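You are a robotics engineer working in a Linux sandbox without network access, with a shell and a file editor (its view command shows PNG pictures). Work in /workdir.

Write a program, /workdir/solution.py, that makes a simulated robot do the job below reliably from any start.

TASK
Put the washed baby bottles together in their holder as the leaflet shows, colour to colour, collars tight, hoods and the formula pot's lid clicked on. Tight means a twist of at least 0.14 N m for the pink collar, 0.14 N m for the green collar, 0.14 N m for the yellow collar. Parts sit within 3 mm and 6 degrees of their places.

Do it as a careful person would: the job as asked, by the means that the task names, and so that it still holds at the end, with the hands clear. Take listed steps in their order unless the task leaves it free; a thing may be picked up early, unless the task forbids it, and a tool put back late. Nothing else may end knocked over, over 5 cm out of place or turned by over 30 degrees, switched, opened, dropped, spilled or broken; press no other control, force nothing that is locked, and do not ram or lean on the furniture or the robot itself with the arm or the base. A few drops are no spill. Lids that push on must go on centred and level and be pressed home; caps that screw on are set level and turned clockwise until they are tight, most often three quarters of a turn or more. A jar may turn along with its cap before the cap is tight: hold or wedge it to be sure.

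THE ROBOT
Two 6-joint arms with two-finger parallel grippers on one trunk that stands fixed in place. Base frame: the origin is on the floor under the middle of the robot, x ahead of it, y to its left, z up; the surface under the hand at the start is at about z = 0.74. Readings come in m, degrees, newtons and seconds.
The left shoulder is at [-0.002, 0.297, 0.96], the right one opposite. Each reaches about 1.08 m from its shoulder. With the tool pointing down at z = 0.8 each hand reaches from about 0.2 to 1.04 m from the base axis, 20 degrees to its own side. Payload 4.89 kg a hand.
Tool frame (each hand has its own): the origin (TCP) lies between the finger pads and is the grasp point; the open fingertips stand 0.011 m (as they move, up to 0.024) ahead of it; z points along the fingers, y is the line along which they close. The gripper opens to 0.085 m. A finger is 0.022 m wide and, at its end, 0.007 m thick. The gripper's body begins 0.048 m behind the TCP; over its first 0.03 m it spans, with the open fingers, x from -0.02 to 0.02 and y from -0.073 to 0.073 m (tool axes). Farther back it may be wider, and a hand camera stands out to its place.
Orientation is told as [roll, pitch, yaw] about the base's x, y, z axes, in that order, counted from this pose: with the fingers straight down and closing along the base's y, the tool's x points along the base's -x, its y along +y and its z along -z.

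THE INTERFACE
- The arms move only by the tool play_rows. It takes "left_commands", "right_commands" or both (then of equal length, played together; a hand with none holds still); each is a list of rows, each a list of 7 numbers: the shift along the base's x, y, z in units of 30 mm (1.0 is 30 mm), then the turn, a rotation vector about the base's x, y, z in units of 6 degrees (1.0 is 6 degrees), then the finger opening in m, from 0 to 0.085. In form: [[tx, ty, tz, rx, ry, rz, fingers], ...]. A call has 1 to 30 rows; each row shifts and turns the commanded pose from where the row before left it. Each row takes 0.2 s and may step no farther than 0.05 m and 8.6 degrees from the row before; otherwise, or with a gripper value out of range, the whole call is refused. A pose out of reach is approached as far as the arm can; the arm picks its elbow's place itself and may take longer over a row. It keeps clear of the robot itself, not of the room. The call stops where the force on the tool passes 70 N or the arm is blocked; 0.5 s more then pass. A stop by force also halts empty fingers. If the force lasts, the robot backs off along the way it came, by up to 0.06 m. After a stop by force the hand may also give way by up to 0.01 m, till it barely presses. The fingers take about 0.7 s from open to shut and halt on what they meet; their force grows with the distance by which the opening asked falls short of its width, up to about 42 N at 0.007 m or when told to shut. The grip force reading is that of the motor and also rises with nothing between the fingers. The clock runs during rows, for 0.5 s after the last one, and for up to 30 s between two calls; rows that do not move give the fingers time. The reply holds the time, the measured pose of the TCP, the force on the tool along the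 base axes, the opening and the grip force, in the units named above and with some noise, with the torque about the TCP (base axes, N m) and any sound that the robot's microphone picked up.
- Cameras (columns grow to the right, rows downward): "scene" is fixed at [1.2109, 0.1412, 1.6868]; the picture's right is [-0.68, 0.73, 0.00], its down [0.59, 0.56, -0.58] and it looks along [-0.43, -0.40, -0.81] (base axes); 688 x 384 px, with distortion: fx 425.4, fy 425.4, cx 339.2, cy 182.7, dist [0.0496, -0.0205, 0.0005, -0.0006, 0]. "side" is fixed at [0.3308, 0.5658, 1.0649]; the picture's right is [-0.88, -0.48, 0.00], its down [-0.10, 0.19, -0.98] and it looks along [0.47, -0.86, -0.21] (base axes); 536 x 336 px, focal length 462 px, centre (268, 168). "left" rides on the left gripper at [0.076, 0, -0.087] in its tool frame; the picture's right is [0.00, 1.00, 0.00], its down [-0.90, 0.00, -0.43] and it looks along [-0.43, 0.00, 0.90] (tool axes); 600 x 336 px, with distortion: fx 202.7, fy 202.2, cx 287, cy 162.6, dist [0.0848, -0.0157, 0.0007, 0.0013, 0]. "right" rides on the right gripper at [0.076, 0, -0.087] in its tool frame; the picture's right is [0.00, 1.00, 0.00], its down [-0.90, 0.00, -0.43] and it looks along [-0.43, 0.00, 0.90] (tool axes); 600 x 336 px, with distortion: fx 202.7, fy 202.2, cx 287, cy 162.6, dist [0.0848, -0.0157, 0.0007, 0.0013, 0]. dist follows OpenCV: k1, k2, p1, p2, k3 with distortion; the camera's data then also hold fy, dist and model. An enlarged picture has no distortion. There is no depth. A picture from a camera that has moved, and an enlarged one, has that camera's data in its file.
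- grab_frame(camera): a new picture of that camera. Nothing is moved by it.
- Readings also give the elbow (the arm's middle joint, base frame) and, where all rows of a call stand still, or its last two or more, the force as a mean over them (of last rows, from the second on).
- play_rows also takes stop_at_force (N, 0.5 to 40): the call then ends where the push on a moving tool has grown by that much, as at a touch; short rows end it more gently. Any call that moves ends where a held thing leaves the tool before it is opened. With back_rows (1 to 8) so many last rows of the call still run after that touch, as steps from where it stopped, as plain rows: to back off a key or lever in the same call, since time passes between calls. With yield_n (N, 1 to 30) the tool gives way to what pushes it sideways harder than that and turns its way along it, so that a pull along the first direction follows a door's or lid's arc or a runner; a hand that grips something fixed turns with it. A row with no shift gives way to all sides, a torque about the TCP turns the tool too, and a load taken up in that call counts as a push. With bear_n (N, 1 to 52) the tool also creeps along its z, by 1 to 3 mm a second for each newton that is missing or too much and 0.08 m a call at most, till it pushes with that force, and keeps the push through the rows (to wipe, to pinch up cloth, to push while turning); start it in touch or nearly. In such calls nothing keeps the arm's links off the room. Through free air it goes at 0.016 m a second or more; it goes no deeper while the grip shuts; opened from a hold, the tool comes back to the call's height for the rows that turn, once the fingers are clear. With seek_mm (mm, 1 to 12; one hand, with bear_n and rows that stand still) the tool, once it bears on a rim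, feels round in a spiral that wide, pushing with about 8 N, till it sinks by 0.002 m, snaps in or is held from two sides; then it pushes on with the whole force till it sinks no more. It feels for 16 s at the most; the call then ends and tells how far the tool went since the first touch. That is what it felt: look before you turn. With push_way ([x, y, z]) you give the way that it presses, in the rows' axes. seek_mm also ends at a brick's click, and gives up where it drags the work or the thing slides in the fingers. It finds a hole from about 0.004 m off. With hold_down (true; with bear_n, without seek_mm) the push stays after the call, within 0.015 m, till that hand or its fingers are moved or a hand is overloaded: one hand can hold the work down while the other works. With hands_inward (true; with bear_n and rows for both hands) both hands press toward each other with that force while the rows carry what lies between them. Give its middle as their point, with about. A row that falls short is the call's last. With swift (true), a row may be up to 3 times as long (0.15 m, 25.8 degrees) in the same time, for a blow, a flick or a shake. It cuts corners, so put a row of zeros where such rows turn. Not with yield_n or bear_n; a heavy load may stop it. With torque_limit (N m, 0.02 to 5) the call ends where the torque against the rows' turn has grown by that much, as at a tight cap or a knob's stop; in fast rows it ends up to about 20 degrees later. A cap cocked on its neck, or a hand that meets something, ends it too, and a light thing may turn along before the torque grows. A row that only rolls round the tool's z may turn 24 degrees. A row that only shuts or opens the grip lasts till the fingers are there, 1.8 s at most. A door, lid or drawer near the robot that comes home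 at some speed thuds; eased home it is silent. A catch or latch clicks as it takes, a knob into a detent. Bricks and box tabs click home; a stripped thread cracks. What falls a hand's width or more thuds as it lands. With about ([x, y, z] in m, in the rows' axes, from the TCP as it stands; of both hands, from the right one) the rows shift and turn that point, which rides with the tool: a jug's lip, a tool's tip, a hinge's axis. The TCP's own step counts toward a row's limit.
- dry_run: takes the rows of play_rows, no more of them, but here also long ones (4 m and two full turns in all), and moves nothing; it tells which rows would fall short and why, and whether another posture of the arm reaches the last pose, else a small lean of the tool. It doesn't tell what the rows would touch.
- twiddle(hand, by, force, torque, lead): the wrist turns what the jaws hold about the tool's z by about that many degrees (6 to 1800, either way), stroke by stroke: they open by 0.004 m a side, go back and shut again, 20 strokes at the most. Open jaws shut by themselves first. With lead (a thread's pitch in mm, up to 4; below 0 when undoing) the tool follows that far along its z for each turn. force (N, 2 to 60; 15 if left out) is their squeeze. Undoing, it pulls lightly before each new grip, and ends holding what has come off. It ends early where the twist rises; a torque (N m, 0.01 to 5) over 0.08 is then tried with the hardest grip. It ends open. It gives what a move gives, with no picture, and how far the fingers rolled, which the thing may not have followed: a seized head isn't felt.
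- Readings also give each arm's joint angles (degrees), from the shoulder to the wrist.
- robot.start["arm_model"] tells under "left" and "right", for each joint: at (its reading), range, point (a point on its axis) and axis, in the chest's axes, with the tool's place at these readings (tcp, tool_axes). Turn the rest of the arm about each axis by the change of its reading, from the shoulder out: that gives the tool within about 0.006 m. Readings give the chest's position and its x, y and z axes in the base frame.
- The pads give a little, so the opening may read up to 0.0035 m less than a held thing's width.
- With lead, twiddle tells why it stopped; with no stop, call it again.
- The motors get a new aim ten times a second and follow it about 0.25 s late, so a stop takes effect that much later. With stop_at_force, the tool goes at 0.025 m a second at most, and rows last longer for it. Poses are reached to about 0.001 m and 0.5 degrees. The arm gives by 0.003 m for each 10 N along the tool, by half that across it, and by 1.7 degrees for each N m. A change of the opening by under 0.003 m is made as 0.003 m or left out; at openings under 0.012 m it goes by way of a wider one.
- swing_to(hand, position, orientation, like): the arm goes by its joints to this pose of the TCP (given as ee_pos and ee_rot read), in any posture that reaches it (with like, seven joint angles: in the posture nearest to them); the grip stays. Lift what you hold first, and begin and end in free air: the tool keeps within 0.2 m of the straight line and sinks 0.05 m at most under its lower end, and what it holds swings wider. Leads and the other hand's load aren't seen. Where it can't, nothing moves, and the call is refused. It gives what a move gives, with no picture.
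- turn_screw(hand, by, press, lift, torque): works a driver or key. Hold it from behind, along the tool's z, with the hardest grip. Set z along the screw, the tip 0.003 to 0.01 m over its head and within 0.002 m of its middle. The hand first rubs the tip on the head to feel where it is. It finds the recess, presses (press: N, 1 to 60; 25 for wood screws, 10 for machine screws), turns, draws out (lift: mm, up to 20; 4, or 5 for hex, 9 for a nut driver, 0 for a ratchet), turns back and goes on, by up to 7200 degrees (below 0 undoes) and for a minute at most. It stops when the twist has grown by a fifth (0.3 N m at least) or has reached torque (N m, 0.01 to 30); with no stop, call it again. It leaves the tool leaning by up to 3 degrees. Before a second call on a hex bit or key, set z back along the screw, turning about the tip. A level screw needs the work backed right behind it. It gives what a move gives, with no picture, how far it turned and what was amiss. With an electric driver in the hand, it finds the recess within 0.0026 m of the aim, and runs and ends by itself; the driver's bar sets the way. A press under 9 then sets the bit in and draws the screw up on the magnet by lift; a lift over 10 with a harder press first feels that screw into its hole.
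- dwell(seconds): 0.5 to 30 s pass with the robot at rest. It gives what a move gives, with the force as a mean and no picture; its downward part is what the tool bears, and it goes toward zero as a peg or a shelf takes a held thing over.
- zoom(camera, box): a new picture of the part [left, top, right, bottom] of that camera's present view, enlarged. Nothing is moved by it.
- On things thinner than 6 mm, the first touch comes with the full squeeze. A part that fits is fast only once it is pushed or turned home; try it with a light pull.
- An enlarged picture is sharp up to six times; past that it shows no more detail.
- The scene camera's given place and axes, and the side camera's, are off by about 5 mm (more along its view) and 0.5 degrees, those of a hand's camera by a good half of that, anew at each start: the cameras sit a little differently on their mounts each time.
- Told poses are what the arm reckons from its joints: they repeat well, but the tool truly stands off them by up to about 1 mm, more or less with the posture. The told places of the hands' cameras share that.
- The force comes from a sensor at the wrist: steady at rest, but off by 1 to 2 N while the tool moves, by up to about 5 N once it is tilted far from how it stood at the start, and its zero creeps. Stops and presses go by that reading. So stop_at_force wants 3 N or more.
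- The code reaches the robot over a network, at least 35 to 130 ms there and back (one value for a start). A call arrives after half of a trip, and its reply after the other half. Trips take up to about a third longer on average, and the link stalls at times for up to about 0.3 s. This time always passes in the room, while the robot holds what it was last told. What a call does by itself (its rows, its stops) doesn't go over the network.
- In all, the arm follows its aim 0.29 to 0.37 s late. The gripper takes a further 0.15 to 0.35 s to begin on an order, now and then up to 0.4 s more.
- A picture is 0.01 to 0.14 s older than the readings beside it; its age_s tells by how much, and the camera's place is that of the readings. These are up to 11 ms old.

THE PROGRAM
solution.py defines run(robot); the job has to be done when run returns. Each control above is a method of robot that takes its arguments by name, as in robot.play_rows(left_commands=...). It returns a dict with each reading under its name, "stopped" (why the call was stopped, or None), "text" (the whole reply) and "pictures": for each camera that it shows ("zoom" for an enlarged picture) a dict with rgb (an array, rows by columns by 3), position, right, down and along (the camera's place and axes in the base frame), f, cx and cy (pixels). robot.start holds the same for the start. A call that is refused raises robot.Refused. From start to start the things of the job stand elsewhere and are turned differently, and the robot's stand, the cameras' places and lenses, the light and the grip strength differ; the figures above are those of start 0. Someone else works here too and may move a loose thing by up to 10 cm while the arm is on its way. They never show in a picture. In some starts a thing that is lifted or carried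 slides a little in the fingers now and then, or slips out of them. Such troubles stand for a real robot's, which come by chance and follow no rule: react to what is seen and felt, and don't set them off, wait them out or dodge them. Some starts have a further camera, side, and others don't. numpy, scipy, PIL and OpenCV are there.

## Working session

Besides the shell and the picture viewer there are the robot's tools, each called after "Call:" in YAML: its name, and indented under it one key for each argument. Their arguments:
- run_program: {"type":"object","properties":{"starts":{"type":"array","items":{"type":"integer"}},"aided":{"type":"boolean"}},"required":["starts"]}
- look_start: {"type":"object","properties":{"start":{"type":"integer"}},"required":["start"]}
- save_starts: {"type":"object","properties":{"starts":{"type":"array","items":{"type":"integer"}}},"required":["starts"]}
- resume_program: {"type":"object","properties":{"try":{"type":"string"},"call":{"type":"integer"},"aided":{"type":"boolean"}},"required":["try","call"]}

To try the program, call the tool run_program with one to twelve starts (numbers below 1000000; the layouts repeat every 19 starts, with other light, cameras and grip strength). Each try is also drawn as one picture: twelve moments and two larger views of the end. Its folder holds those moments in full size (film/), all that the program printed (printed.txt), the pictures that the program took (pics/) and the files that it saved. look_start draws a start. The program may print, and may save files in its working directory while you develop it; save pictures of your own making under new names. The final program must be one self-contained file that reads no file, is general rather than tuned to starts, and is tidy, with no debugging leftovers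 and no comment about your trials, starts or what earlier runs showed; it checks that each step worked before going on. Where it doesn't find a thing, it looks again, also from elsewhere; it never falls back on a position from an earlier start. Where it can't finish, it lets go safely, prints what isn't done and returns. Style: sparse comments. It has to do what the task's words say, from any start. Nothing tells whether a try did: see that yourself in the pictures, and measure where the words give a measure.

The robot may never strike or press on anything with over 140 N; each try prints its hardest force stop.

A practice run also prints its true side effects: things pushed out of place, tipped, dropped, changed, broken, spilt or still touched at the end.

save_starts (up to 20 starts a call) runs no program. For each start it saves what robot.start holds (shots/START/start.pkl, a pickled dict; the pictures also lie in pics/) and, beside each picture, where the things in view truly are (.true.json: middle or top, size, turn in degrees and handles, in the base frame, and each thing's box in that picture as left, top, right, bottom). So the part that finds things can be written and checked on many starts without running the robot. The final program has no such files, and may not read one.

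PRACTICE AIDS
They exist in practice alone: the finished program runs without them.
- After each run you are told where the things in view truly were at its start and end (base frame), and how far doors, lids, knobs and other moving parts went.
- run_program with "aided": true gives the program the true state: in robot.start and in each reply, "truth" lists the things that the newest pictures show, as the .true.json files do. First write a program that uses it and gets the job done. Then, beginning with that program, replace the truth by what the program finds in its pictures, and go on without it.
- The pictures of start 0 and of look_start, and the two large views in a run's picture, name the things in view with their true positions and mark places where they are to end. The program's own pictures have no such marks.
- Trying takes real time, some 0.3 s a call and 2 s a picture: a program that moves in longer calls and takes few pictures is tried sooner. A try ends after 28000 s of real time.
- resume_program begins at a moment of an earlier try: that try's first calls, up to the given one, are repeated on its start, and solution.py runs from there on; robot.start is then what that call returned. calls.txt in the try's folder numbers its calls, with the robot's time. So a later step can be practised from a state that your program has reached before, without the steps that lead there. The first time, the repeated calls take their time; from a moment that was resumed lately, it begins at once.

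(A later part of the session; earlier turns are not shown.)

```bash
cd /workdir && cat src/c.py; cat mk.py dbg.py
```

```text
# ---------------------------------------------------------------- what is where

def resting_tilts(kind, fallen):
    if kind == 'tube':
        return [LYING[kind], 95, 0] + [180] * fallen
    return [0] + [LYING.get(kind, 90)] * fallen


class World:
    def __init__(self, holder):
        self.holder = self.room = holder
        self.rack = None
        self.loose, self.fitted = [], {}
        self.furnish([LEAFLET_FEET[0]] * len(LEAFLETS))

    def furnish(self, leaflet_feet):
        self.furniture = [box(self.room, *sizes) for sizes in WALLS + CLUTTER] + [
            box(self.room @ pose([x, 0, 0], rot(1, LEAFLET_LEAN)), 0, 0.14, y0, y1, LEAFLET_LENGTH)
            for x, (y0, y1) in zip(leaflet_feet, LEAFLETS)]

    def seat(self, kind, well):
        foot = apply(self.holder, np.array([[0, WELLS[well], SEATS[kind]]]))[0]
        under = self.fitted.get((CARRIERS.get(kind), well))
        if under:
            foot[:2] = under.foot[:2]
        return Part(kind, OWN_COLOURS.get(kind, well), foot)

    def move_holder(self, holder):
        move = holder @ np.linalg.inv(self.holder)
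        self.holder, self.fitted = holder, {step: part.carried(move) for step, part in self.fitted.items()}

    def stack(self, well):
        return [part for (_, where), part in self.fitted.items() if where == well]

    def fixtures(self):
        return self.furniture + self.blocks()

    def blocks(self):
        return [(T, size * [0.5, 0.5, 1]) for T, size in ((self.rack, RACK), (self.holder, HOLDER)) if T is not None]

    def solids(self, but=()):
        parts = [part for part in self.loose + list(self.fitted.values()) if part not in but]
        return self.fixtures() + [solid for part in parts for solid in part.solids()]

    def on_table(self, points, margin=0.0):
        local = ((points - self.room[:3, 3]) @ self.room[:3, :3])[..., :2]
        return ((local > TABLE_EDGES[0] + margin) & (local < TABLE_EDGES[1] - margin)).all(-1)

    def possible(self, part):
        if part.kind == 'tube':
            propped = gap(part.at(np.linspace(0, 0.06, 7)[:, None]), self.solids()).min() < 0.015
            return self.on_table(part.middle) and gap(part.at(0.08), self.fixtures()) > 0 and (propped or part.tilt < 1.5)
        return self.on_table(part.middle) and gap(np.append(part.middle[:2], TABLE + 0.01), self.fixtures()) > 0.005

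    def in_sight(self, view, part):
        point = part.at(0.8 * part.length)
        return gap(point + np.linspace(0.03, 0.7, 40)[:, None] * (view.eye - point), self.fixtures()).min() > 0

    def support(self, views, part, least_share=0.55):
        """How well the part shows in the views that can see its place (None if none can), and those views."""
        scores, weights, seeing = [], [], []
        for view in views:
            score, share, _ = match(view, part)
            if share > least_share and self.in_sight(view, part):
                scores.append(score)
                weights.append(share ** 3 / view.pixel(part.middle))
                seeing.append(view)
        return np.average(scores, weights=weights) if scores else None, seeing

    def guesses(self, view, wanted, fallen):
        for kind, colour in wanted:
            _, _, stats, centres = cv2.connectedComponentsWithStats(view.masks[colour] * view.unexplained)
            for (_, _, width, height, area), centre in zip(stats[1:], centres[1:]):
                if area < 30 or area * view.pixel(view.onto(centre, TABLE)) ** 2 < 0.0003:
                    continue
                tried = []
                for tilt in resting_tilts(kind, fallen):
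                    spot = view.onto(centre, resting(kind, colour, np.zeros(3), tilt).middle[2])
                    if not self.on_table(spot, -0.03) or gap(spot, self.fixtures()) < -0.025:
                        continue
                    for heading in np.radians(np.arange(0, 360, 15) if tilt % 180 else [0]):
                        part = resting(kind, colour, spot, tilt, heading)
                        if kind == 'tube':
                            part = part.copy(view.onto(centre, part.at(0.068)[2]) - part.at(0.068))
                        score, share, part = match(view, part, int(max(width, height, 0.05 / view.pixel(spot)) / 3))
                        tried.append((score * share ** 0.5, part))
                tried.sort(key=lambda t: -t[0])
                for score, part in tried[:3]:
                    if score > max(0.3, tried[0][0] - 0.08):
                        part = match(view, part, 5)[2]
                        if self.possible(part) and self.in_sight(view, part):
                            yield fit_resting([view], part)[0] if abs(part.axis[2]) < 0.9 else part

    def observe(self, views):
        """Brings the list of loose parts up to date with these views, and returns the parts that they show."""
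        for view in views:
            view.segment()
            for block in self.blocks():
                view.hide(*block)
            view.hide(*box(self.room, *TAP_BOARD), ('pink', 'green', 'blue', 'purple'))
            view.explain([*self.fitted.values(), *rings(self.holder)])
        needed = Counter((kind, OWN_COLOURS.get(kind, well)) for kind, well in STEPS if (kind, well) not in self.fitted)
        found = []

        def missing(others=()):
            return sorted(needed - Counter((part.kind, part.colour) for part in found + list(others)))

        def accept(guesses, enough):
            rated = []
            for guess in guesses:
                score, seeing = self.support(views, guess)
                if seeing and score > enough:
                    part, share = fit_resting(seeing, guess)
                    part.certainty = score
                    rated.append((score + share - 0.3 * (part.kind != 'tube' and part.tilt > 1), guess, part))
            for _, guess, part in sorted(rated, key=lambda r: -r[0]):
                if touching(guess, found) or (self.support(views, guess)[0] or 0) < enough:
                    continue
                if (part.kind, part.colour) in missing(p for p in unseen() if norm(p.middle - part.middle) > 0.13):
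                    found.append(part)
                    for view in views:
                        view.explain([part])

        def unseen(least=0.35):
            left = [(part, self.support(views, part)[0]) for part in self.loose if not touching(part, found)]
            return [part for part, score in left if (part.kind, part.colour) in missing() and (score is None or score > least)]

        accept(self.loose, 0.75)
        for view in views:
            accept(list(self.guesses(view, missing(), False)), 0.75)
        accept(self.loose + [g for view in views for g in self.guesses(view, missing(unseen(1)), True)], 0.5)
        for part in unseen():
            score, seeing = self.support(views, part, 0.25)
            part, share = fit_resting(seeing, part) if seeing else (part, 0)
            if share > 0.65 and (part.kind, part.colour) in missing():
                found.append(part)
                part.certainty = score
        self.loose = found + unseen()
        return found


def touching(part, others):
    points = part.at(np.linspace(0.2, 0.8, 4)[:, None] * part.length)
    return gap(points, [solid for other in others for solid in other.solids()]).min() < 0.006


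# ---------------------------------------------------------------- planning

SPINS = np.radians(np.arange(0, 360, 10))
SLANTS = np.radians(np.arange(-180, 180, 5))
PAD_SPHERES, FINGER_SPHERES = 8, 16
# How far over its seat a part meets the work on its way down.
ENTRIES = {'bottle': 0.027, 'tube': 0.08, 'teat': 0.038, 'collar': 0.052, 'hood': 0.041, 'pot': 0.027, 'lid': 0.038}
LEAN = np.radians(10)
# The clearance wanted round the hand's somewhat roomy model, and the least that will do.
MARGINS = (0.003, -0.002)
PARKED = {'right': pose([0.38, -0.34, 1.13], tool_axes(0)), 'left': pose([0.36, 0.64, 1.13], tool_axes(0.5))}

# A way to hold a part, with the slants that it allows; side is -1 where the part's foot points up, and skew is
# the angle by which the closing fingers have to swing the part round.
Bite = namedtuple('Bite', 'reach width opening slants side skew', defaults=(SLANTS, 1, 0.0))
Plan = namedtuple('Plan', 'hand part bite slant grasp goal place fits cost')
# Two more ways to get a vent tube out of a tight spot: by its stem, or by the faces of its flange.
STEM_BITES = [Bite(reach, 0.008, 0.021, SLANTS[np.abs(SLANTS) > 1.2]) for reach in (0.042, 0.028)]
PINCH = Bite(0.0815, 0.003, 0.018, np.array([0, np.pi]))
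PINCHES = [PINCH._replace(skew=skew) for skew in np.radians([0, 10, -10, 20, -20])]


def bites(part, any_way=False):
    reach, width = BITES[part.kind]
    ways = [Bite(reach, width, max(width, 2 * part.radius) + slack) for slack in (0.02, 0.009)]
    if part.axis[2] < -0.7:
        return [bite._replace(reach=part.length - reach, side=-1) for bite in ways]
    return [ways[0], *STEM_BITES, ways[1], *PINCHES] if any_way and part.kind == 'tube' else ways


def hold(bite, spin, slant):
    """The tool's pose in the frame of a part that it holds, slanted against the part's axis."""
    slant = np.asarray(slant, float)
    if bite.width == PINCH.width:
        R = rot(2, spin) @ rot(0, np.pi / 2 + bite.skew) @ rot(2, slant)
        return pose(bite.reach * UP - (0.012 + fingertip(bite.width)) * R[..., 2], R)
    sin, cos = np.sin(slant), np.cos(slant)
    contact = np.stack([0.006 * bite.side * sin, 0 * sin, fingertip(bite.width) - 0.007 + 0 * sin], -1)
    lead = 0.007 * np.abs(cos) + (0.011 - 0.006 * np.abs(sin)) * np.abs(sin)
    R = tool_axes(spin, slant)
    return pose((bite.reach + bite.side * lead)[..., None] * UP - np.einsum('...ij,...j->...i', R, contact), R)


def end_on(part, slant):
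    """Whether the camera would have a vent tube's flange in front of its stem."""
    return (part.kind == 'tube') & (slant < -0.2) & (slant > -1.2)


def standoff(part):
    """How far to draw the open hand back until it is clear of the part."""
    return max(0.03, part.length - BITES[part.kind][0]) + 0.03


def lift(part):
    return 0.08 if part.kind == 'tube' and part.axis[2] > 0.9 else 0.03


def letting_go(bite):
    return bite._replace(opening=max(bite.opening - 0.008, bite.width + 0.009), skew=0.0)


def settled(part):
    """The part as it will rest once it is let go."""
    return resting(part.kind, part.colour, part.middle) if part.tilt < 1 else part


class Planner:
    def __init__(self, world, joints):
        self.world, self.joints = world, joints
        self.least, self.random = MARGINS[0], np.random.default_rng(0)

    def obstacles(self, hand, but=(), parked=True):
        other = 'left' if hand == 'right' else 'right'
        T, centres, _ = forward(other, inverse(other, PARKED[other]) if parked else self.joints(other))
        centres = [centres[k] for k in (1, 2, 4, 5, 9)] + [backed(T, d)[:3, 3] for d in (0.04, 0.12)]
        return self.world.solids(but) + [(pose(c), np.array([0.14, 0.13])) for c in centres] + \
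            [(pose([0, 0, 0]), np.array([0.2, 0.6, 0.81]))]

    def spheres(self, hand, q, opening, load=None):
        T, centres, radii = forward(hand, q)
        spheres = gripper_spheres(opening) if load is None else np.r_[gripper_spheres(opening), load]
        return np.concatenate([apply(T, spheres[:, :3]), centres], -2), np.r_[spheres[:, 3], radii]

    def room_for(self, hand, poses, opening, work=()):
        """The least clearance over the first axis of poses. Only the fingers may come close to the work."""
        q = inverse(hand, poses)
        room = np.full(poses.shape[1:-2], -1.0)
        reached = np.isfinite(q).all((0, -1))
        if reached.any():
            centres, radii = self.spheres(hand, q[:, reached], opening)
            free = gap(centres, self.obstacles(hand, work)) - radii
            free[..., PAD_SPHERES:] = np.minimum(free, centres[..., 2] - radii - TABLE)[..., PAD_SPHERES:]
            close = gap(centres, [solid for part in work for solid in part.solids()]) - radii
            free[..., FINGER_SPHERES:] = np.minimum(free, 2 * close + 0.006)[..., FINGER_SPHERES:]
            room[reached] = free.min((0, -1))
        return room, q[0]

    def ways(self, hand, part, bite, slants, rise, work):
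        """The cost, the wrist's roll and the pose for each slant and spin of the hand round a part."""
        T = part.frame @ hold(bite, SPINS, slants[:, None])
        tips = np.array([(x, y * (bite.opening / 2 + 0.007), fingertip(bite.width)) for x in (-0.011, 0.011) for y in (-1, 1)])
        sunk = np.maximum(TABLE + 0.0015 - apply(T, tips)[..., 2].min(-1), 0)
        T, steep = shifted(T, sunk[..., None] * UP), np.arccos(-T[..., 2, 2].clip(-1, 1))
        fair = (np.abs(T[..., 2, 1]) < 0.51) & (steep < np.radians(63)) & (sunk < 0.0025)
        room, q = np.full(fair.shape, -1.0), np.zeros(fair.shape + (6,))
        if fair.any():
            P = T[fair]
            path = [P, backed(P, standoff(part) / 2), backed(P, standoff(part)), shifted(P, UP * rise)]
            room[fair], q[fair] = self.room_for(hand, np.stack(path), bite.opening, work)
        crowding = np.where(room > self.least, 1.5 * np.maximum(0, 1 - room / 0.02) ** 2, np.inf)
        return crowding + 4 * steep ** 2 + 2 * steep + 6 * T[..., 2, 1] ** 2, np.nan_to_num(q[..., 5]), T

    def plan(self, hand, part, bite, goals, steepest=np.pi, stack=None):
        """The best way to take the part and put it at the first goal that allows one."""
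        slants = bite.slants[np.abs(bite.slants) <= steepest + 1e-6]
        before, roll, T = self.ways(hand, part, bite, slants, lift(part), [part])
        usable = np.isfinite(before).any(1)
        before, roll, T, slants = before[usable], roll[usable], T[usable], slants[usable]
        before += 0.03 * np.abs(roll - self.joints(hand)[5])
        before[end_on(part, slants)] += 3
        rise, work = 0.03 + (0 if stack is None else ENTRIES[part.kind]), [part] + (stack or [])
        for goal in goals if usable.any() else ():
            after, roll_after, P = self.ways(hand, goal, letting_go(bite), slants, rise, work)
            total = before[:, :, None] + after[:, None, :] + 0.03 * np.abs(roll[:, :, None] - roll_after[:, None, :])
            if stack and part.kind == 'collar':
                total = before[:, :, None] + after[:, None, :] + 0.06 * (roll_after[:, None, :] + np.pi)
            k, i, j = np.unravel_index(np.argmin(total), total.shape)
            if np.isfinite(total[k, i, j]):
                return Plan(hand, part, bite, slants[k], T[k, i], goal, P[k, j], stack is not None, total[k, i, j])
        return None

    def putting_down(self, plan, well):
        """The plan changed so that the part, which is in the hand, goes onto the table."""
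        for goal in chain(self.free_places(plan.part, well), [plan.part]):
            cost, roll, T = (a[0] for a in self.ways(plan.hand, goal, letting_go(plan.bite), np.array([plan.slant]), 0.03, []))
            cost += 0.03 * np.abs(roll - self.joints(plan.hand)[5])
            if np.isfinite(cost.min()):
                return plan._replace(goal=goal, place=T[np.argmin(cost)], fits=False)
        raise Trouble('there is no place to put the part down')

    def fitting(self, part, well):
        """How the right hand can bring the part straight to its seat."""
        steepest = np.radians(55 if part.kind == 'tube' else 15)
        goals, stack = [self.world.seat(part.kind, well)], self.world.stack(well)
        return first(self.plan('right', part, bite, goals, steepest, stack) for bite in bites(part))

    def open_spots(self, part):
        """Places on the table with room round them, handiest first."""
        x, y = np.meshgrid(np.arange(0.36, 0.92, 0.02), np.arange(-0.5, 0.2, 0.02))
        spots = np.c_[x.ravel(), y.ravel(), np.full(x.size, TABLE + 0.01)]
        spots = spots[self.world.on_table(spots, 0.07)]
        room = gap(spots, self.world.solids([part]))
        merit = np.where(room > 0.045, np.minimum(room, 0.09) - 0.08 * norm(spots[:, :2] - [0.58, -0.15]), -np.inf)
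        while np.isfinite(merit.max()):
            spot = spots[np.argmax(merit)]
            merit[norm(spots - spot) < 0.05] = -np.inf
            yield spot

    def handy(self, part, well):
        """Whether the right hand could fit the part from where it rests, or else set it upright."""
        if part.kind != 'tube' and part.tilt > 1:
            goals = [resting(part.kind, part.colour, part.middle, tilt, part.heading) for tilt in (0, RIGHTING[part.kind])]
            return self.plan('right', part, bites(part)[0], goals) is not None
        plan = self.fitting(part, well)
        return plan is not None and not end_on(part, plan.slant)

    def free_places(self, part, well):
        """Ways to set the part down that bring it a step nearer to being fitted."""
        kind, lying = part.kind, LYING.get(part.kind, 90)
        tilts = [lying] if kind == 'tube' or part.axis[2] < -0.7 else [0, RIGHTING[kind], lying] if part.tilt > 1 else [0]
        spots, solids = list(islice(self.open_spots(part), 10)), self.world.solids([part])
        for tilt, spot in product(tilts, spots):
            if tilt == lying or self.handy(resting(kind, part.colour, spot), well):
                for heading in np.radians((180, 135, 225, 90, 270, 45, 315, 0) if tilt else [0]):
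                    goal = resting(kind, part.colour, spot, tilt, heading)
                    clear = gap(apply(goal.frame, goal.spheres()[:, :3]), solids).min() > 0.025
                    if clear and (tilt != lying or self.handy(goal, well)):
                        yield goal

    def staging(self, part, well):
        """How either hand can set the part down where it is easier to take."""
        return first(self.plan(hand, part, bite, self.free_places(part, well)) for bite in bites(part, True) for hand in MIRROR)

    def graspable(self, part, loose, fitted):
        """Whether a hand could get at the part if these others were about."""
        world = copy(self.world)
        world.loose, world.fitted = loose, fitted
        ways = Planner(world, self.joints).ways
        return any(np.isfinite(ways(hand, part, bite, bite.slants, lift(part), [part])[0]).any()
                   for hand in MIRROR for bite in bites(part, True))

    def best(self, parts, well):
        """The best way to fit one of the parts, or else to move it or what hems it in to a handier place."""
        for self.least in MARGINS:
            plans = [plan for plan in (self.fitting(part, well) for part in parts) if plan]
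            plan = min(plans, key=lambda p: p.cost) if plans else first(self.staging(part, well) for part in parts)
            if plan:
                return plan
        for part in parts:
            near = [other for other in self.world.loose if other is not part and norm(other.middle - part.middle) < 0.16]
            if self.graspable(part, [], self.world.fitted) and not self.graspable(part, near, self.world.fitted):
                plan = first(self.staging(other, well) for other in sorted(near, key=lambda o: norm(o.middle - part.middle)))
                if plan:
                    return plan
        raise Trouble('there is no way to take the part')

    def leaned(self, T, collar, angle):
        """The pose T after its bottle has been leaned in the well, towards the shoulder."""
        axis = np.cross(UP, SHOULDER - collar.foot)
        return turned(T, turn(angle * axis / norm(axis)), np.append(collar.foot[:2], TABLE + 0.019))

    def stroke(self, collar, work):
        """A long clockwise stroke round a collar, at a small slant: its first pose and its length."""
        bite, angles, options = bites(collar)[1], np.radians(np.arange(0, 360, 5)), []
        for slant in np.radians([0, 5, -5, 10, -10, 15, -15]):
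            upright = pose(collar.foot) @ hold(bite, -angles, slant + 0 * angles)
            path = [shifted(upright, UP * 0.012), upright, backed(upright, 0.055), [self.leaned(T, collar, LEAN) for T in upright]]
            free = self.room_for('right', np.array(path), bite.opening + 0.002, work)[0] > 0.003
            runs = [np.argmin(np.r_[np.roll(free, -k), False]) - 1 for k in range(len(free))]
            if max(runs) * angles[1] > np.radians(35):
                options.append((min(max(runs) * angles[1], 1.8) - 3 * abs(slant), upright[np.argmax(runs)], max(runs) * angles[1]))
        if not options:
            raise Trouble('there is no room to turn the collar')
        return max(options, key=lambda option: option[0])[1:]

    def pressing(self, point, opening, work):
        """A pose in which the fingertips rest round the point."""
        slants, spins = (a.ravel() for a in np.meshgrid(np.radians(np.arange(-20, 21, 4)), SPINS))
        R = tool_axes(spins, slants)
        tips = np.c_[0.011 * np.sign(slants.round(3)), 0 * slants, 0 * slants + fingertip(opening)]
        T = pose(point - np.einsum('nij,nj->ni', R, tips), R)
        room, q = self.room_for('right', np.stack([T, shifted(T, UP * 0.05)]), opening, work)
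        cost = np.where(room > 0.003, 20 * np.abs(slants) + np.abs(q[:, 5] - self.joints('right')[5]) / 6, np.inf)
        if np.isinf(cost.min()):
            raise Trouble('there is no room to press the part')
        return T[np.argmin(cost)]

    def viewpoint(self, hand, point, distance, yaw, opening, load=None):
        """A pose from which the hand's camera shows the point clear of the fingers."""
        turns, slants = np.meshgrid(np.radians(np.arange(-90, 91, 15)), np.radians(np.arange(-30, 51, 5)))
        R = tool_axes(yaw + turns.ravel(), slants.ravel())
        T = pose(point - R @ (CAMERA + distance * np.array([-0.19, 0, 0.98])), R)
        room, _ = self.room_for(hand, T[None], opening)
        cost = np.where(room > 0.03, (np.abs(turns) + 2 * np.abs(slants + 0.04)).ravel(), np.inf)
        return T[np.argmin(cost)] if np.isfinite(cost.min()) else None

    def route(self, hand, goal, opening, load=None):
        """Joint angles along a free way to the goal pose, high over the table between its ends."""
        start, end = self.joints(hand), inverse(hand, goal)
        if np.isnan(end).any():
            raise Trouble('a pose is out of reach')
        solids, widening = self.obstacles(hand, parked=False), 0.2

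        def measure(q):
            centres, radii = self.spheres(hand, q, opening, load)
            return (gap(centres, solids) - radii).min(-1), (centres[..., 2] - radii).min(-1) - TABLE, centres[:, 0]

        end_room, end_height, end_tips = measure(np.array([start, end]))

        def free(a, b):
            room, height, tips = measure(np.linspace(a, b, int(np.abs(b - a).max() / 0.03) + 2))
            away = tips[:, None] - end_tips
            wanted = np.minimum(0.025, (np.minimum(end_room, 0.7 * end_room) - 0.001 + widening * norm(away)).min(1))
            high = np.minimum(0.125, (end_height - 0.012 + norm(away[..., :2])).min(1))
            return (room > wanted).all() and (height > high).all()

        def stations(q, scatter):
            T = forward(hand, q)[0]
            inward = (SHOULDER * MIRROR[hand] + 0.15 * MIRROR[hand] * [0, 1, 0] - T[:3, 3]) * [1, 1, 0]
            poses = [shifted(T, UP * up + inward / norm(inward) * back)
                     for up in (0.05, 0.11, 0.18) for back in (0, 0.06, 0.16)] + [backed(T, 0.07), backed(T, 0.15)]
            options = [*inverse(hand, np.array(poses)), *np.clip(q + self.random.normal(0, 0.25, (scatter, 6)), *JOINT_RANGE)]
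            return [q, *islice((p for p in options if np.isfinite(p).all() and free(q, p)), 14)]

        if free(start, end):
            return [start, end]
        homes = [np.append(inverse(hand, pose([x, y * MIRROR[hand][1], 1.08], tool_axes(0)))[:5], roll)
                 for x, y in ((0.5, -0.25), (0.65, -0.2)) for roll in (start[5], end[5])]
        for scatter, widening in ((0, 0.2), (300, 0.08), (600, 0.0)):
            early, late, known = stations(start, scatter), stations(end, scatter), {}
            for middles in ([[]], [[h] for h in homes] + [homes[:2], homes[2:]]):
                paths = [[start, a, *m, b, end] for a in early for b in late for m in middles]
                paths.sort(key=lambda p: np.abs(np.diff(p, axis=0) * [1, 1, 0.7, 0.3, 0.3, 0.1]).sum())
                for path in paths[:400]:
                    legs = [(a, b, a.tobytes() + b.tobytes()) for a, b in zip(path[1:-2], path[2:-1])]
                    if all(known[key] if key in known else known.setdefault(key, free(a, b)) for a, b, key in legs):
                        return path
        raise Trouble('there is no free way for the arm')


def first(options):
    return next((option for option in options if option is not None), None)
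"""mk.py [run call] [extra.py]: builds the dev solution.py"""
import sys, base64, glob
s=''.join(open(f).read() for f in sorted(glob.glob('/workdir/src/[a-e].py')))+open('/workdir/dbg.py').read()
a=sys.argv[1:]
if a and not a[0].endswith('.py'):
    s+=f"\n_STATE={base64.b64encode(open(f'{a[0]}/s{a[1]}.pkl','rb').read())!r}\n_CALL={a[1]}\nJob.prepare=_restore\n"; a=a[2:]
for f in a: s+='\n'+open(f).read()
compile(s,'s','exec'); open('/workdir/solution.py','w').write(s)


import pickle as _pk, time as _t
_S = {'n': 0, 'truth': None, 'log': open('log.txt', 'w'), 'calls': 0, 'time': 0}
_NAMES = {'vent tube': ('tube', 'blue'), 'teat': ('teat', 'amber'), 'formula pot': ('pot', 'purple'), 'formula pot lid': ('lid', 'purple')}
for _c in ('pink', 'green', 'yellow'):
    _NAMES.update({_c + ' baby bottle': ('bottle', _c), _c + ' collar': ('collar', _c), _c + ' hood': ('hood', _c)})


def note(*a):
    def f(x):
        if isinstance(x, np.ndarray) and x.ndim:
            return '[' + ' '.join(f'{v:.3g}' if abs(v) >= 1 else f'{v:.3f}' for v in x.ravel()) + ']'
        return f'{float(x):.4g}' if isinstance(x, (float, np.floating, np.ndarray)) else str(x)
    print(f"{_S['calls']}/v{_S['n'] - 1}", *map(f, a), file=_S['log'], flush=True)


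def versus(arm, part):
    T = _S['truth']
    if not T: return ''
    T = T['things'] if isinstance(T, dict) else T
    T = [t for t in T if _NAMES.get(t['name']) == (part.kind, part.colour)]
    if not T: return 'T?'
    key = 'centre' if 'centre' in T[0] else 'middle'
    t = min(T, key=lambda t: norm(np.array(t[key]) - part.middle))
    return 'err ' + str(np.round(1000 * (part.middle - np.array(t[key])), 1).tolist()) + f" tilt {np.degrees(part.tilt):.0f}/{t.get('tilt')}"


class _Spy:
    def __init__(self, robot):
        self._r, self.start, self.Refused = robot, robot.start, robot.Refused
    def __getattr__(self, name):
        def call(**kw):
            _S['calls'] += 1
            r = getattr(self._r, name)(**kw)
            if r.get('truth'): _S['truth'] = r['truth']
            odd = [l for l in r['text'].splitlines() if l.startswith('heard') or 'reach' in l or 'other arm' in l]
            if odd or (r.get('stopped') and not kw.get('stop_at_force') and not kw.get('seek_mm')): note('   !', r.get('stopped'), *[l[:110] for l in odd])
            return r
        return call


_look = Arm.look
def _look_saved(self, *a, **k):
    v = _look(self, *a, **k)
    d = {k: x for k, x in v.__dict__.items() if k not in ('image', 'chroma')}
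    d['rgb'] = np.round(v.image * v.white).astype(np.uint8)
    _pk.dump(([d], self.pose, self.held and (self.held.kind, self.held.colour, self.held.foot, self.held.axis), _S['truth']), open(f"v{_S['n']}.pkl", 'wb'))
    _S['n'] += 1
    return v
Arm.look = _look_saved
_run = run
def run(robot):
    _run(_Spy(robot))


def checkpoint(job):
    w = job.world
    P = lambda p: (p.kind, p.colour, p.foot, p.axis)
    _pk.dump(dict(holder=w.holder, room=w.room, rack=w.rack, furniture=w.furniture, loose=[P(p) for p in w.loose],
                  fitted={k: P(p) for k, p in w.fitted.items()}, active=job.active.hand, done=job.done,
                  arms={h: (a.mount, a.white, a.opening) for h, a in job.arms.items()}), open(f"s{_S['calls']}.pkl", 'wb'))


def _restore(job):
    import base64
    d = _pk.loads(base64.b64decode(_STATE))
    w = job.world = World(d['holder'])
    w.room, w.rack, w.furniture = d['room'], d['rack'], d['furniture']
    w.loose = [Part(*p) for p in d['loose']]; w.fitted = {k: Part(*p) for k, p in d['fitted'].items()}
    job.planner = Planner(w, lambda hand: job.arms[hand].joints); job.active = job.arms[d['active']]
    for h, a in job.arms.items(): a.mount, a.white, a.opening = d['arms'][h]
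    for a in job.arms.values(): a.calibrated = not np.allclose(a.mount, np.eye(4))
    job.done = d.get('done', set(w.fitted))
    _S['calls'] = _CALL
```

Call:
run_program:
  starts: [0,2,3,7,10,11,12,15]
  aided: true

```text
start 0: the program ran to its end; ended at 1175 s after 586 calls; force stops 0; side effects: none; picture: runs/031_start0/film.png
truly, at the start (base frame, m): pink baby bottle middle [0.821, -0.471, 0.795], turned 53.0 degrees; vent tube middle [0.738, 0.057, 0.751], turned -42.0 degrees; teat middle [0.703, -0.391, 0.759], turned 116.0 degrees; green baby bottle middle [0.824, -0.006, 0.795], turned 106.0 degrees; vent tube middle [0.909, -0.208, 0.751], turned -29.0 degrees; teat middle [0.639, -0.422, 0.759], turned 172.0 degrees; yellow baby bottle middle [0.995, 0.02, 0.795], turned 24.0 degrees; vent tube middle [0.705, -0.231, 0.751], turned -100.0 degrees; teat middle [0.608, -0.511, 0.759], turned -98.0 degrees; formula pot middle [0.732, -0.569, 0.771], turned 77.0 degrees; pink collar middle [0.595, -0.114, 0.75], turned -67.0 degrees; pink hood middle [0.574, -0.425, 0.763], turned -14.0 degrees; green collar middle [0.833, -0.574, 0.75], turned -80.0 degrees; green hood middle [0.583, -0.216, 0.763], turned 56.0 degrees; yellow collar middle [0.902, -0.399, 0.75], turned 63.0 degrees; yellow hood middle [0.681, -0.125, 0.763], turned -5.0 degrees
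truly, at the end (base frame, m): pink baby bottle middle [0.806, -0.132, 0.801], turned -21.0 degrees; vent tube middle [0.806, -0.133, 0.822], turned -103.0 degrees; teat middle [0.806, -0.213, 0.878], turned 45.0 degrees; green baby bottle middle [0.806, -0.212, 0.801], turned 17.0 degrees; vent tube middle [0.807, -0.294, 0.822], turned 130.0 degrees; teat middle [0.807, -0.293, 0.878], turned 94.0 degrees; yellow baby bottle middle [0.806, -0.293, 0.801], turned -87.0 degrees; vent tube middle [0.806, -0.213, 0.822], turned 114.0 degrees; teat middle [0.806, -0.133, 0.878], turned -161.0 degrees; formula pot middle [0.806, -0.373, 0.777], turned -56.0 degrees; pink collar middle [0.806, -0.132, 0.855], turned 138.0 degrees; pink hood middle [0.806, -0.132, 0.88], turned 13.0 degrees; green collar middle [0.806, -0.212, 0.855], turned 64.0 degrees; green hood middle [0.806, -0.212, 0.88], turned 55.0 degrees; yellow collar middle [0.806, -0.293, 0.855], turned 125.0 degrees; yellow hood middle [0.806, -0.293, 0.88], turned -24.0 degrees
At the pink well: the right arm did not get there: stopped in row 3 (right hand): the held thing left the tool; the commanded pose is now the measured one.
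The bottles and the pot are put together.

start 2: the program ran to its end; ended at 1130 s after 553 calls; force stops 0; side effects: none; picture: runs/031_start2/film.png
truly, at the start (base frame, m): pink baby bottle middle [0.756, -0.502, 0.795], turned -150.0 degrees; vent tube middle [0.922, 0.02, 0.751], turned -176.0 degrees; teat middle [0.647, -0.187, 0.759], turned -30.0 degrees; green baby bottle middle [0.513, 0.111, 0.795], turned 143.0 degrees; vent tube middle [0.618, 0.068, 0.751], turned 31.0 degrees; teat middle [0.593, -0.247, 0.759], turned -119.0 degrees; yellow baby bottle middle [0.628, -0.042, 0.795], turned -95.0 degrees; vent tube middle [0.568, -0.107, 0.751], turned 87.0 degrees; teat middle [0.66, -0.457, 0.759], turned -117.0 degrees; formula pot middle [0.591, -0.584, 0.771], turned 169.0 degrees; pink collar middle [0.453, -0.083, 0.75], turned 12.0 degrees; pink hood middle [0.736, -0.428, 0.763], turned 4.0 degrees; green collar middle [0.579, -0.336, 0.75], turned -165.0 degrees; green hood middle [0.862, -0.119, 0.763], turned -89.0 degrees; yellow collar middle [0.667, -0.311, 0.75], turned -171.0 degrees; yellow hood middle [0.773, 0.11, 0.763], turned 27.0 degrees
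truly, at the end (base frame, m): pink baby bottle middle [0.755, -0.084, 0.801], turned 123.0 degrees; vent tube middle [0.755, -0.244, 0.822], turned 142.0 degrees; teat middle [0.755, -0.164, 0.878], turned -143.0 degrees; green baby bottle middle [0.755, -0.164, 0.801], turned 0.0 degrees; vent tube middle [0.756, -0.084, 0.822], turned -75.0 degrees; teat middle [0.756, -0.083, 0.878], turned 133.0 degrees; yellow baby bottle middle [0.755, -0.244, 0.801], turned 136.0 degrees; vent tube middle [0.755, -0.164, 0.822], turned -26.0 degrees; teat middle [0.755, -0.245, 0.878], turned 144.0 degrees; formula pot middle [0.754, -0.325, 0.777], turned -165.0 degrees; pink collar middle [0.755, -0.084, 0.855], turned 91.0 degrees; pink hood middle [0.755, -0.084, 0.88], turned 35.0 degrees; green collar middle [0.755, -0.164, 0.855], turned -137.0 degrees; green hood middle [0.755, -0.164, 0.88], turned -96.0 degrees; yellow collar middle [0.755, -0.244, 0.855], turned -123.0 degrees; yellow hood middle [0.755, -0.244, 0.88], turned 1.0 degrees
The bottles and the pot are put together.

start 3: the program ran to its end; ended at 1337 s after 637 calls; force stops 0; side effects: none; picture: runs/031_start3/film.png
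truly, at the start (base frame, m): pink baby bottle middle [0.747, -0.424, 0.795], turned -162.0 degrees; vent tube middle [0.681, 0.171, 0.759], turned -54.0 degrees; teat middle [0.637, -0.123, 0.759], turned -98.0 degrees; green baby bottle middle [0.709, 0.059, 0.795], turned -38.0 degrees; vent tube middle [0.908, 0.077, 0.751], turned 0.0 degrees; teat middle [0.851, -0.153, 0.759], turned -92.0 degrees; yellow baby bottle middle [0.463, 0.069, 0.795], turned 14.0 degrees; vent tube middle [0.508, -0.138, 0.751], turned 53.0 degrees; teat middle [0.643, -0.5, 0.759], turned 164.0 degrees; formula pot middle [0.722, -0.541, 0.771], turned 15.0 degrees; pink collar middle [0.859, -0.218, 0.75], turned -97.0 degrees; pink hood middle [0.848, -0.441, 0.763], turned 39.0 degrees; green collar middle [0.532, -0.43, 0.75], turned -1.0 degrees; green hood middle [0.659, -0.272, 0.763], turned -72.0 degrees; yellow collar middle [0.602, -0.352, 0.75], turned 122.0 degrees; yellow hood middle [0.554, 0.049, 0.763], turned 59.0 degrees
truly, at the end (base frame, m): pink baby bottle middle [0.757, -0.084, 0.801], turned 107.0 degrees; vent tube middle [0.756, -0.166, 0.822], turned 101.0 degrees; teat middle [0.757, -0.085, 0.878], turned 139.0 degrees; green baby bottle middle [0.756, -0.165, 0.801], turned -143.0 degrees; vent tube middle [0.757, -0.244, 0.822], turned 87.0 degrees; teat middle [0.756, -0.166, 0.878], turned 163.0 degrees; yellow baby bottle middle [0.757, -0.244, 0.801], turned -162.0 degrees; vent tube middle [0.756, -0.084, 0.822], turned -46.0 degrees; formula pot middle [0.757, -0.324, 0.777], turned 49.0 degrees; pink collar middle [0.757, -0.084, 0.855], turned -47.0 degrees; pink hood middle [0.757, -0.084, 0.88], turned 69.0 degrees; green collar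 middle [0.756, -0.165, 0.855], turned 67.0 degrees; green hood middle [0.756, -0.165, 0.88], turned -94.0 degrees; yellow collar middle [0.757, -0.244, 0.855], turned -169.0 degrees; yellow hood middle [0.757, -0.244, 0.88], turned 31.0 degrees; formula pot lid middle [0.757, -0.324, 0.806], turned 46.0 degrees
At the yellow well: the part slipped out of the fingers.
At the yellow well: the part slipped out of the fingers.
The bottles and the pot are put together.

start 7: the program ran to its end; ended at 1298 s after 652 calls; force stops 0; side effects: none; picture: runs/031_start7/film.png
truly, at the start (base frame, m): pink baby bottle middle [0.636, -0.482, 0.795], turned -94.0 degrees; vent tube middle [1.078, 0.076, 0.751], turned 179.0 degrees; teat middle [0.628, -0.04, 0.759], turned 126.0 degrees; green baby bottle middle [0.882, 0.162, 0.795], turned -20.0 degrees; vent tube middle [0.925, 0.065, 0.751], turned 152.0 degrees; teat middle [0.697, -0.023, 0.759], turned 38.0 degrees; yellow baby bottle middle [0.795, -0.082, 0.795], turned -43.0 degrees; vent tube middle [0.824, 0.079, 0.751], turned -24.0 degrees; teat middle [0.936, -0.357, 0.759], turned 88.0 degrees; formula pot middle [0.672, -0.297, 0.771], turned 24.0 degrees; pink collar middle [0.631, 0.122, 0.75], turned -122.0 degrees; pink hood middle [1.008, -0.208, 0.763], turned 70.0 degrees; green collar middle [0.853, -0.389, 0.75], turned 102.0 degrees; green hood middle [1.002, -0.061, 0.763], turned -120.0 degrees; yellow collar middle [0.763, -0.491, 0.75], turned 71.0 degrees; yellow hood middle [0.714, 0.181, 0.763], turned 142.0 degrees
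truly, at the end (base frame, m): pink baby bottle middle [0.905, -0.035, 0.801], turned -95.0 degrees; vent tube middle [1.078, 0.076, 0.751], turned 179.0 degrees; teat middle [0.905, -0.114, 0.878], turned -15.0 degrees; green baby bottle middle [0.906, -0.115, 0.801], turned -141.0 degrees; vent tube middle [0.905, -0.114, 0.822], turned 42.0 degrees; teat middle [0.906, -0.035, 0.878], turned -122.0 degrees; yellow baby bottle middle [0.904, -0.194, 0.801], turned -52.0 degrees; vent tube middle [0.906, -0.035, 0.822], turned -106.0 degrees; teat middle [0.936, -0.357, 0.759], turned 88.0 degrees; formula pot middle [0.905, -0.275, 0.777], turned 34.0 degrees; pink collar middle [0.905, -0.035, 0.855], turned -111.0 degrees; pink hood middle [0.905, -0.035, 0.88], turned 79.0 degrees; green collar middle [0.906, -0.115, 0.855], turned -118.0 degrees; green hood middle [0.906, -0.115, 0.88], turned -117.0 degrees; yellow collar middle [0.763, -0.491, 0.75], turned 71.0 degrees; yellow hood middle [0.714, 0.181, 0.763], turned 142.0 degrees
At the yellow well: the part is not where it was.
At the yellow well: the part is not where it was.
At the yellow well: the part is not where it was.
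At the yellow well: the part is not where it was.
At the yellow well: the part is not where it was.
At the yellow well: the part is not where it was.
At the yellow well: the part is not where it was.
At the yellow well: the part is not where it was.
At the yellow well: the part is not where it was.
Not done: tube in the yellow well, teat in the yellow well, collar in the yellow well, hood in the yellow well.

start 10: the program ran to its end; ended at 2048 s after 851 calls; force stops 0; side effects: none; picture: runs/031_start10/film.png
truly, at the start (base frame, m): pink baby bottle middle [0.527, -0.159, 0.795], turned 54.0 degrees; vent tube middle [0.692, -0.042, 0.751], turned 174.0 degrees; teat middle [0.634, 0.0, 0.759], turned -68.0 degrees; green baby bottle middle [0.777, -0.127, 0.795], turned -73.0 degrees; vent tube middle [0.538, 0.126, 0.76], turned 5.0 degrees; teat middle [0.783, -0.262, 0.759], turned -178.0 degrees; yellow baby bottle middle [0.558, -0.037, 0.795], turned -121.0 degrees; vent tube middle [0.75, 0.105, 0.751], turned -129.0 degrees; teat middle [0.478, -0.539, 0.759], turned 159.0 degrees; formula pot middle [0.636, -0.475, 0.771], turned -107.0 degrees; pink collar middle [0.54, -0.256, 0.75], turned -135.0 degrees; pink hood middle [0.6, -0.591, 0.763], turned 12.0 degrees; green collar middle [0.51, -0.377, 0.75], turned 12.0 degrees; green hood middle [0.788, -0.382, 0.763], turned 96.0 degrees; yellow collar middle [0.674, -0.558, 0.75], turned 153.0 degrees; yellow hood middle [0.411, -0.069, 0.763], turned 3.0 degrees
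truly, at the end (base frame, m): pink baby bottle middle [0.658, -0.134, 0.801], turned -75.0 degrees; vent tube middle [0.657, -0.214, 0.822], turned 108.0 degrees; teat middle [0.659, -0.134, 0.878], turned 167.0 degrees; green baby bottle middle [0.657, -0.214, 0.801], turned 180.0 degrees; vent tube middle [0.659, -0.134, 0.822], turned -92.0 degrees; teat middle [0.783, -0.262, 0.759], turned -178.0 degrees; yellow baby bottle middle [0.656, -0.293, 0.801], turned -149.0 degrees; vent tube middle [0.75, 0.105, 0.751], turned -129.0 degrees; teat middle [0.657, -0.215, 0.878], turned 99.0 degrees; formula pot middle [0.656, -0.374, 0.777], turned -102.0 degrees; pink collar middle [0.658, -0.134, 0.855], turned -133.0 degrees; pink hood middle [0.669, -0.143, 0.88], turned 51.0 degrees; green collar middle [0.657, -0.214, 0.855], turned -112.0 degrees; green hood middle [0.657, -0.214, 0.88], turned 116.0 degrees; yellow collar middle [0.674, -0.558, 0.75], turned 153.0 degrees; yellow hood middle [0.411, -0.069, 0.763], turned 3.0 degrees
At the green well: a place cannot be looked at.
At the yellow well: a place cannot be looked at.
At the yellow well: a place cannot be looked at.
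At the yellow well: a place cannot be looked at.
At the yellow well: a place cannot be looked at.
At the yellow well: a place cannot be looked at.
At the yellow well: a place cannot be looked at.
At the yellow well: a place cannot be looked at.
At the yellow well: a place cannot be looked at.
At the yellow well: a place cannot be looked at.
At the pink well: the part does not go into its place.
At the pink well: the part does not go into its place.
At the pink well: the part does not go into its place.
At the pink well: the part does not go into its place.
At the pink well: the part does not go into its place.
At the pink well: the part stands too high.
At the pink well: the part stands too high.
At the pink well: the part stands too high.
At the pink well: the part stands too high.
At the pink well: the part stands too high.
At the pink well: the part stands too high.
At the pink well: the part stands too high.
At the pink well: the part stands too high.
At the pink well: the part stands too high.
Not done: tube in the yellow well, teat in the yellow well, collar in the yellow well, hood in the pink well, hood in the yellow well.

start 11: the program ran to its end; ended at 1459 s after 691 calls; force stops 0; side effects: none; picture: runs/031_start11/film.png
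truly, at the start (base frame, m): pink baby bottle middle [0.75, -0.47, 0.795], turned 134.0 degrees; vent tube middle [0.644, 0.226, 0.751], turned -2.0 degrees; teat middle [0.793, 0.081, 0.759], turned -13.0 degrees; green baby bottle middle [0.619, 0.115, 0.795], turned 12.0 degrees; vent tube middle [0.711, 0.029, 0.751], turned 10.0 degrees; teat middle [0.907, -0.105, 0.759], turned 158.0 degrees; yellow baby bottle middle [0.624, -0.062, 0.795], turned -170.0 degrees; vent tube middle [0.883, 0.155, 0.751], turned 169.0 degrees; teat middle [0.673, -0.556, 0.759], turned 35.0 degrees; formula pot middle [0.894, -0.304, 0.771], turned 9.0 degrees; pink collar middle [0.704, -0.116, 0.75], turned 166.0 degrees; pink hood middle [0.539, -0.185, 0.763], turned 150.0 degrees; green collar middle [0.652, -0.456, 0.75], turned -1.0 degrees; green hood middle [0.598, -0.337, 0.763], turned -179.0 degrees; yellow collar middle [0.886, -0.398, 0.75], turned -171.0 degrees; yellow hood middle [0.626, 0.015, 0.763], turned -14.0 degrees
truly, at the end (base frame, m): pink baby bottle middle [0.807, -0.034, 0.801], turned 45.0 degrees; vent tube middle [0.807, -0.113, 0.822], turned 64.0 degrees; teat middle [0.806, -0.113, 0.878], turned -139.0 degrees; green baby bottle middle [0.806, -0.114, 0.801], turned -125.0 degrees; vent tube middle [0.807, -0.034, 0.822], turned 67.0 degrees; teat middle [0.807, -0.034, 0.878], turned 32.0 degrees; yellow baby bottle middle [0.804, -0.194, 0.801], turned 67.0 degrees; vent tube middle [0.805, -0.194, 0.822], turned 122.0 degrees; teat middle [0.805, -0.195, 0.878], turned -45.0 degrees; formula pot middle [0.805, -0.274, 0.777], turned 3.0 degrees; pink collar middle [0.807, -0.034, 0.855], turned -25.0 degrees; pink hood middle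 [0.807, -0.034, 0.88], turned 154.0 degrees; green collar middle [0.806, -0.114, 0.855], turned -77.0 degrees; green hood middle [0.806, -0.114, 0.88], turned -167.0 degrees; yellow collar middle [0.804, -0.194, 0.855], turned -56.0 degrees; yellow hood middle [0.804, -0.194, 0.88], turned -32.0 degrees
At the pink well: the part slipped out of the fingers.
At the pink well: the part slipped out of the fingers.
The bottles and the pot are put together.

start 12: the program ran to its end; ended at 1388 s after 707 calls; force stops 0; side effects: none; picture: runs/031_start12/film.png
truly, at the start (base frame, m): pink baby bottle middle [0.601, -0.484, 0.795], turned -135.0 degrees; vent tube middle [0.774, -0.095, 0.751], turned -58.0 degrees; teat middle [0.547, -0.291, 0.759], turned -10.0 degrees; green baby bottle middle [0.56, -0.117, 0.795], turned -121.0 degrees; vent tube middle [0.77, 0.229, 0.751], turned -68.0 degrees; teat middle [0.536, -0.025, 0.759], turned 123.0 degrees; yellow baby bottle middle [0.657, 0.097, 0.795], turned 78.0 degrees; vent tube middle [0.492, -0.124, 0.751], turned -17.0 degrees; teat middle [0.844, -0.424, 0.759], turned -38.0 degrees; formula pot middle [0.735, -0.525, 0.771], turned 77.0 degrees; pink collar middle [0.353, 0.072, 0.75], turned 3.0 degrees; pink hood middle [0.707, -0.435, 0.763], turned 94.0 degrees; green collar middle [0.577, -0.367, 0.75], turned 76.0 degrees; green hood middle [0.577, 0.142, 0.763], turned 126.0 degrees; yellow collar middle [0.498, -0.372, 0.75], turned -159.0 degrees; yellow hood middle [0.434, -0.042, 0.763], turned -50.0 degrees
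truly, at the end (base frame, m): pink baby bottle middle [0.657, -0.036, 0.801], turned 108.0 degrees; vent tube middle [0.656, -0.117, 0.822], turned 139.0 degrees; teat middle [0.657, -0.036, 0.878], turned -170.0 degrees; green baby bottle middle [0.657, -0.117, 0.801], turned 130.0 degrees; vent tube middle [0.657, -0.196, 0.822], turned 106.0 degrees; teat middle [0.656, -0.117, 0.878], turned 0.0 degrees; yellow baby bottle middle [0.657, -0.196, 0.801], turned -78.0 degrees; vent tube middle [0.657, -0.036, 0.822], turned -161.0 degrees; teat middle [0.657, -0.196, 0.878], turned -157.0 degrees; formula pot middle [0.655, -0.276, 0.777], turned 138.0 degrees; pink collar middle [0.657, -0.036, 0.855], turned 153.0 degrees; pink hood middle [0.657, -0.036, 0.88], turned 126.0 degrees; green collar middle [0.657, -0.117, 0.855], turned -76.0 degrees; green hood middle [0.657, -0.117, 0.88], turned 99.0 degrees; yellow collar middle [0.657, -0.196, 0.855], turned 58.0 degrees; yellow hood middle [0.657, -0.196, 0.88], turned -5.0 degrees
At the yellow well: the right arm did not get there: stopped in row 4 (right hand): the held thing left the tool; the commanded pose is now the measured one.
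At the pink well: the part slipped out of the fingers.
At the yellow well: the part slipped out of the fingers.
The bottles and the pot are put together.

start 15: the program ran to its end; ended at 1558 s after 763 calls; force stops 0; side effects: none; picture: runs/031_start15/film.png
truly, at the start (base frame, m): pink baby bottle middle [0.484, -0.31, 0.795], turned 73.0 degrees; vent tube middle [0.777, 0.134, 0.751], turned 110.0 degrees; teat middle [0.415, -0.125, 0.759], turned -20.0 degrees; green baby bottle middle [0.679, 0.027, 0.795], turned -137.0 degrees; vent tube middle [0.465, 0.11, 0.751], turned -144.0 degrees; teat middle [0.748, -0.34, 0.759], turned 0.0 degrees; yellow baby bottle middle [0.763, -0.111, 0.795], turned -116.0 degrees; vent tube middle [0.552, -0.124, 0.751], turned -128.0 degrees; teat middle [0.719, -0.562, 0.759], turned 49.0 degrees; formula pot middle [0.607, -0.468, 0.771], turned 106.0 degrees; pink collar middle [0.485, 0.023, 0.75], turned -109.0 degrees; pink hood middle [0.78, -0.485, 0.763], turned 15.0 degrees; green collar middle [0.517, -0.436, 0.75], turned 77.0 degrees; green hood middle [0.764, -0.244, 0.763], turned -99.0 degrees; yellow collar middle [0.557, -0.235, 0.75], turned 101.0 degrees; yellow hood middle [0.59, 0.08, 0.763], turned 82.0 degrees
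truly, at the end (base frame, m): pink baby bottle middle [0.658, -0.085, 0.801], turned -25.0 degrees; vent tube middle [0.655, -0.246, 0.822], turned 62.0 degrees; teat middle [0.658, -0.085, 0.878], turned -160.0 degrees; green baby bottle middle [0.658, -0.165, 0.801], turned 90.0 degrees; vent tube middle [0.658, -0.085, 0.822], turned 37.0 degrees; teat middle [0.658, -0.165, 0.878], turned -116.0 degrees; yellow baby bottle middle [0.656, -0.246, 0.801], turned 136.0 degrees; vent tube middle [0.658, -0.166, 0.822], turned 70.0 degrees; teat middle [0.655, -0.246, 0.878], turned -58.0 degrees; formula pot middle [0.656, -0.326, 0.777], turned -78.0 degrees; pink collar middle [0.658, -0.085, 0.855], turned -137.0 degrees; pink hood middle [0.658, -0.085, 0.88], turned 45.0 degrees; green collar middle [0.658, -0.165, 0.855], turned 130.0 degrees; green hood middle [0.658, -0.165, 0.88], turned -93.0 degrees; yellow collar middle [0.656, -0.246, 0.855], turned -82.0 degrees; yellow hood middle [0.656, -0.246, 0.88], turned 40.0 degrees
At the yellow well: the part slipped out of the fingers.
At the pink well: the fingers did not close on the part.
At the pink well: the part slipped out of the fingers.
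At the pink well: the part does not go into its place.
At the purple well: the part slipped out of the fingers.
At the purple well: the part slipped out of the fingers.
At the purple well: the fingers did not close on the part.
The bottles and the pot are put together.
```

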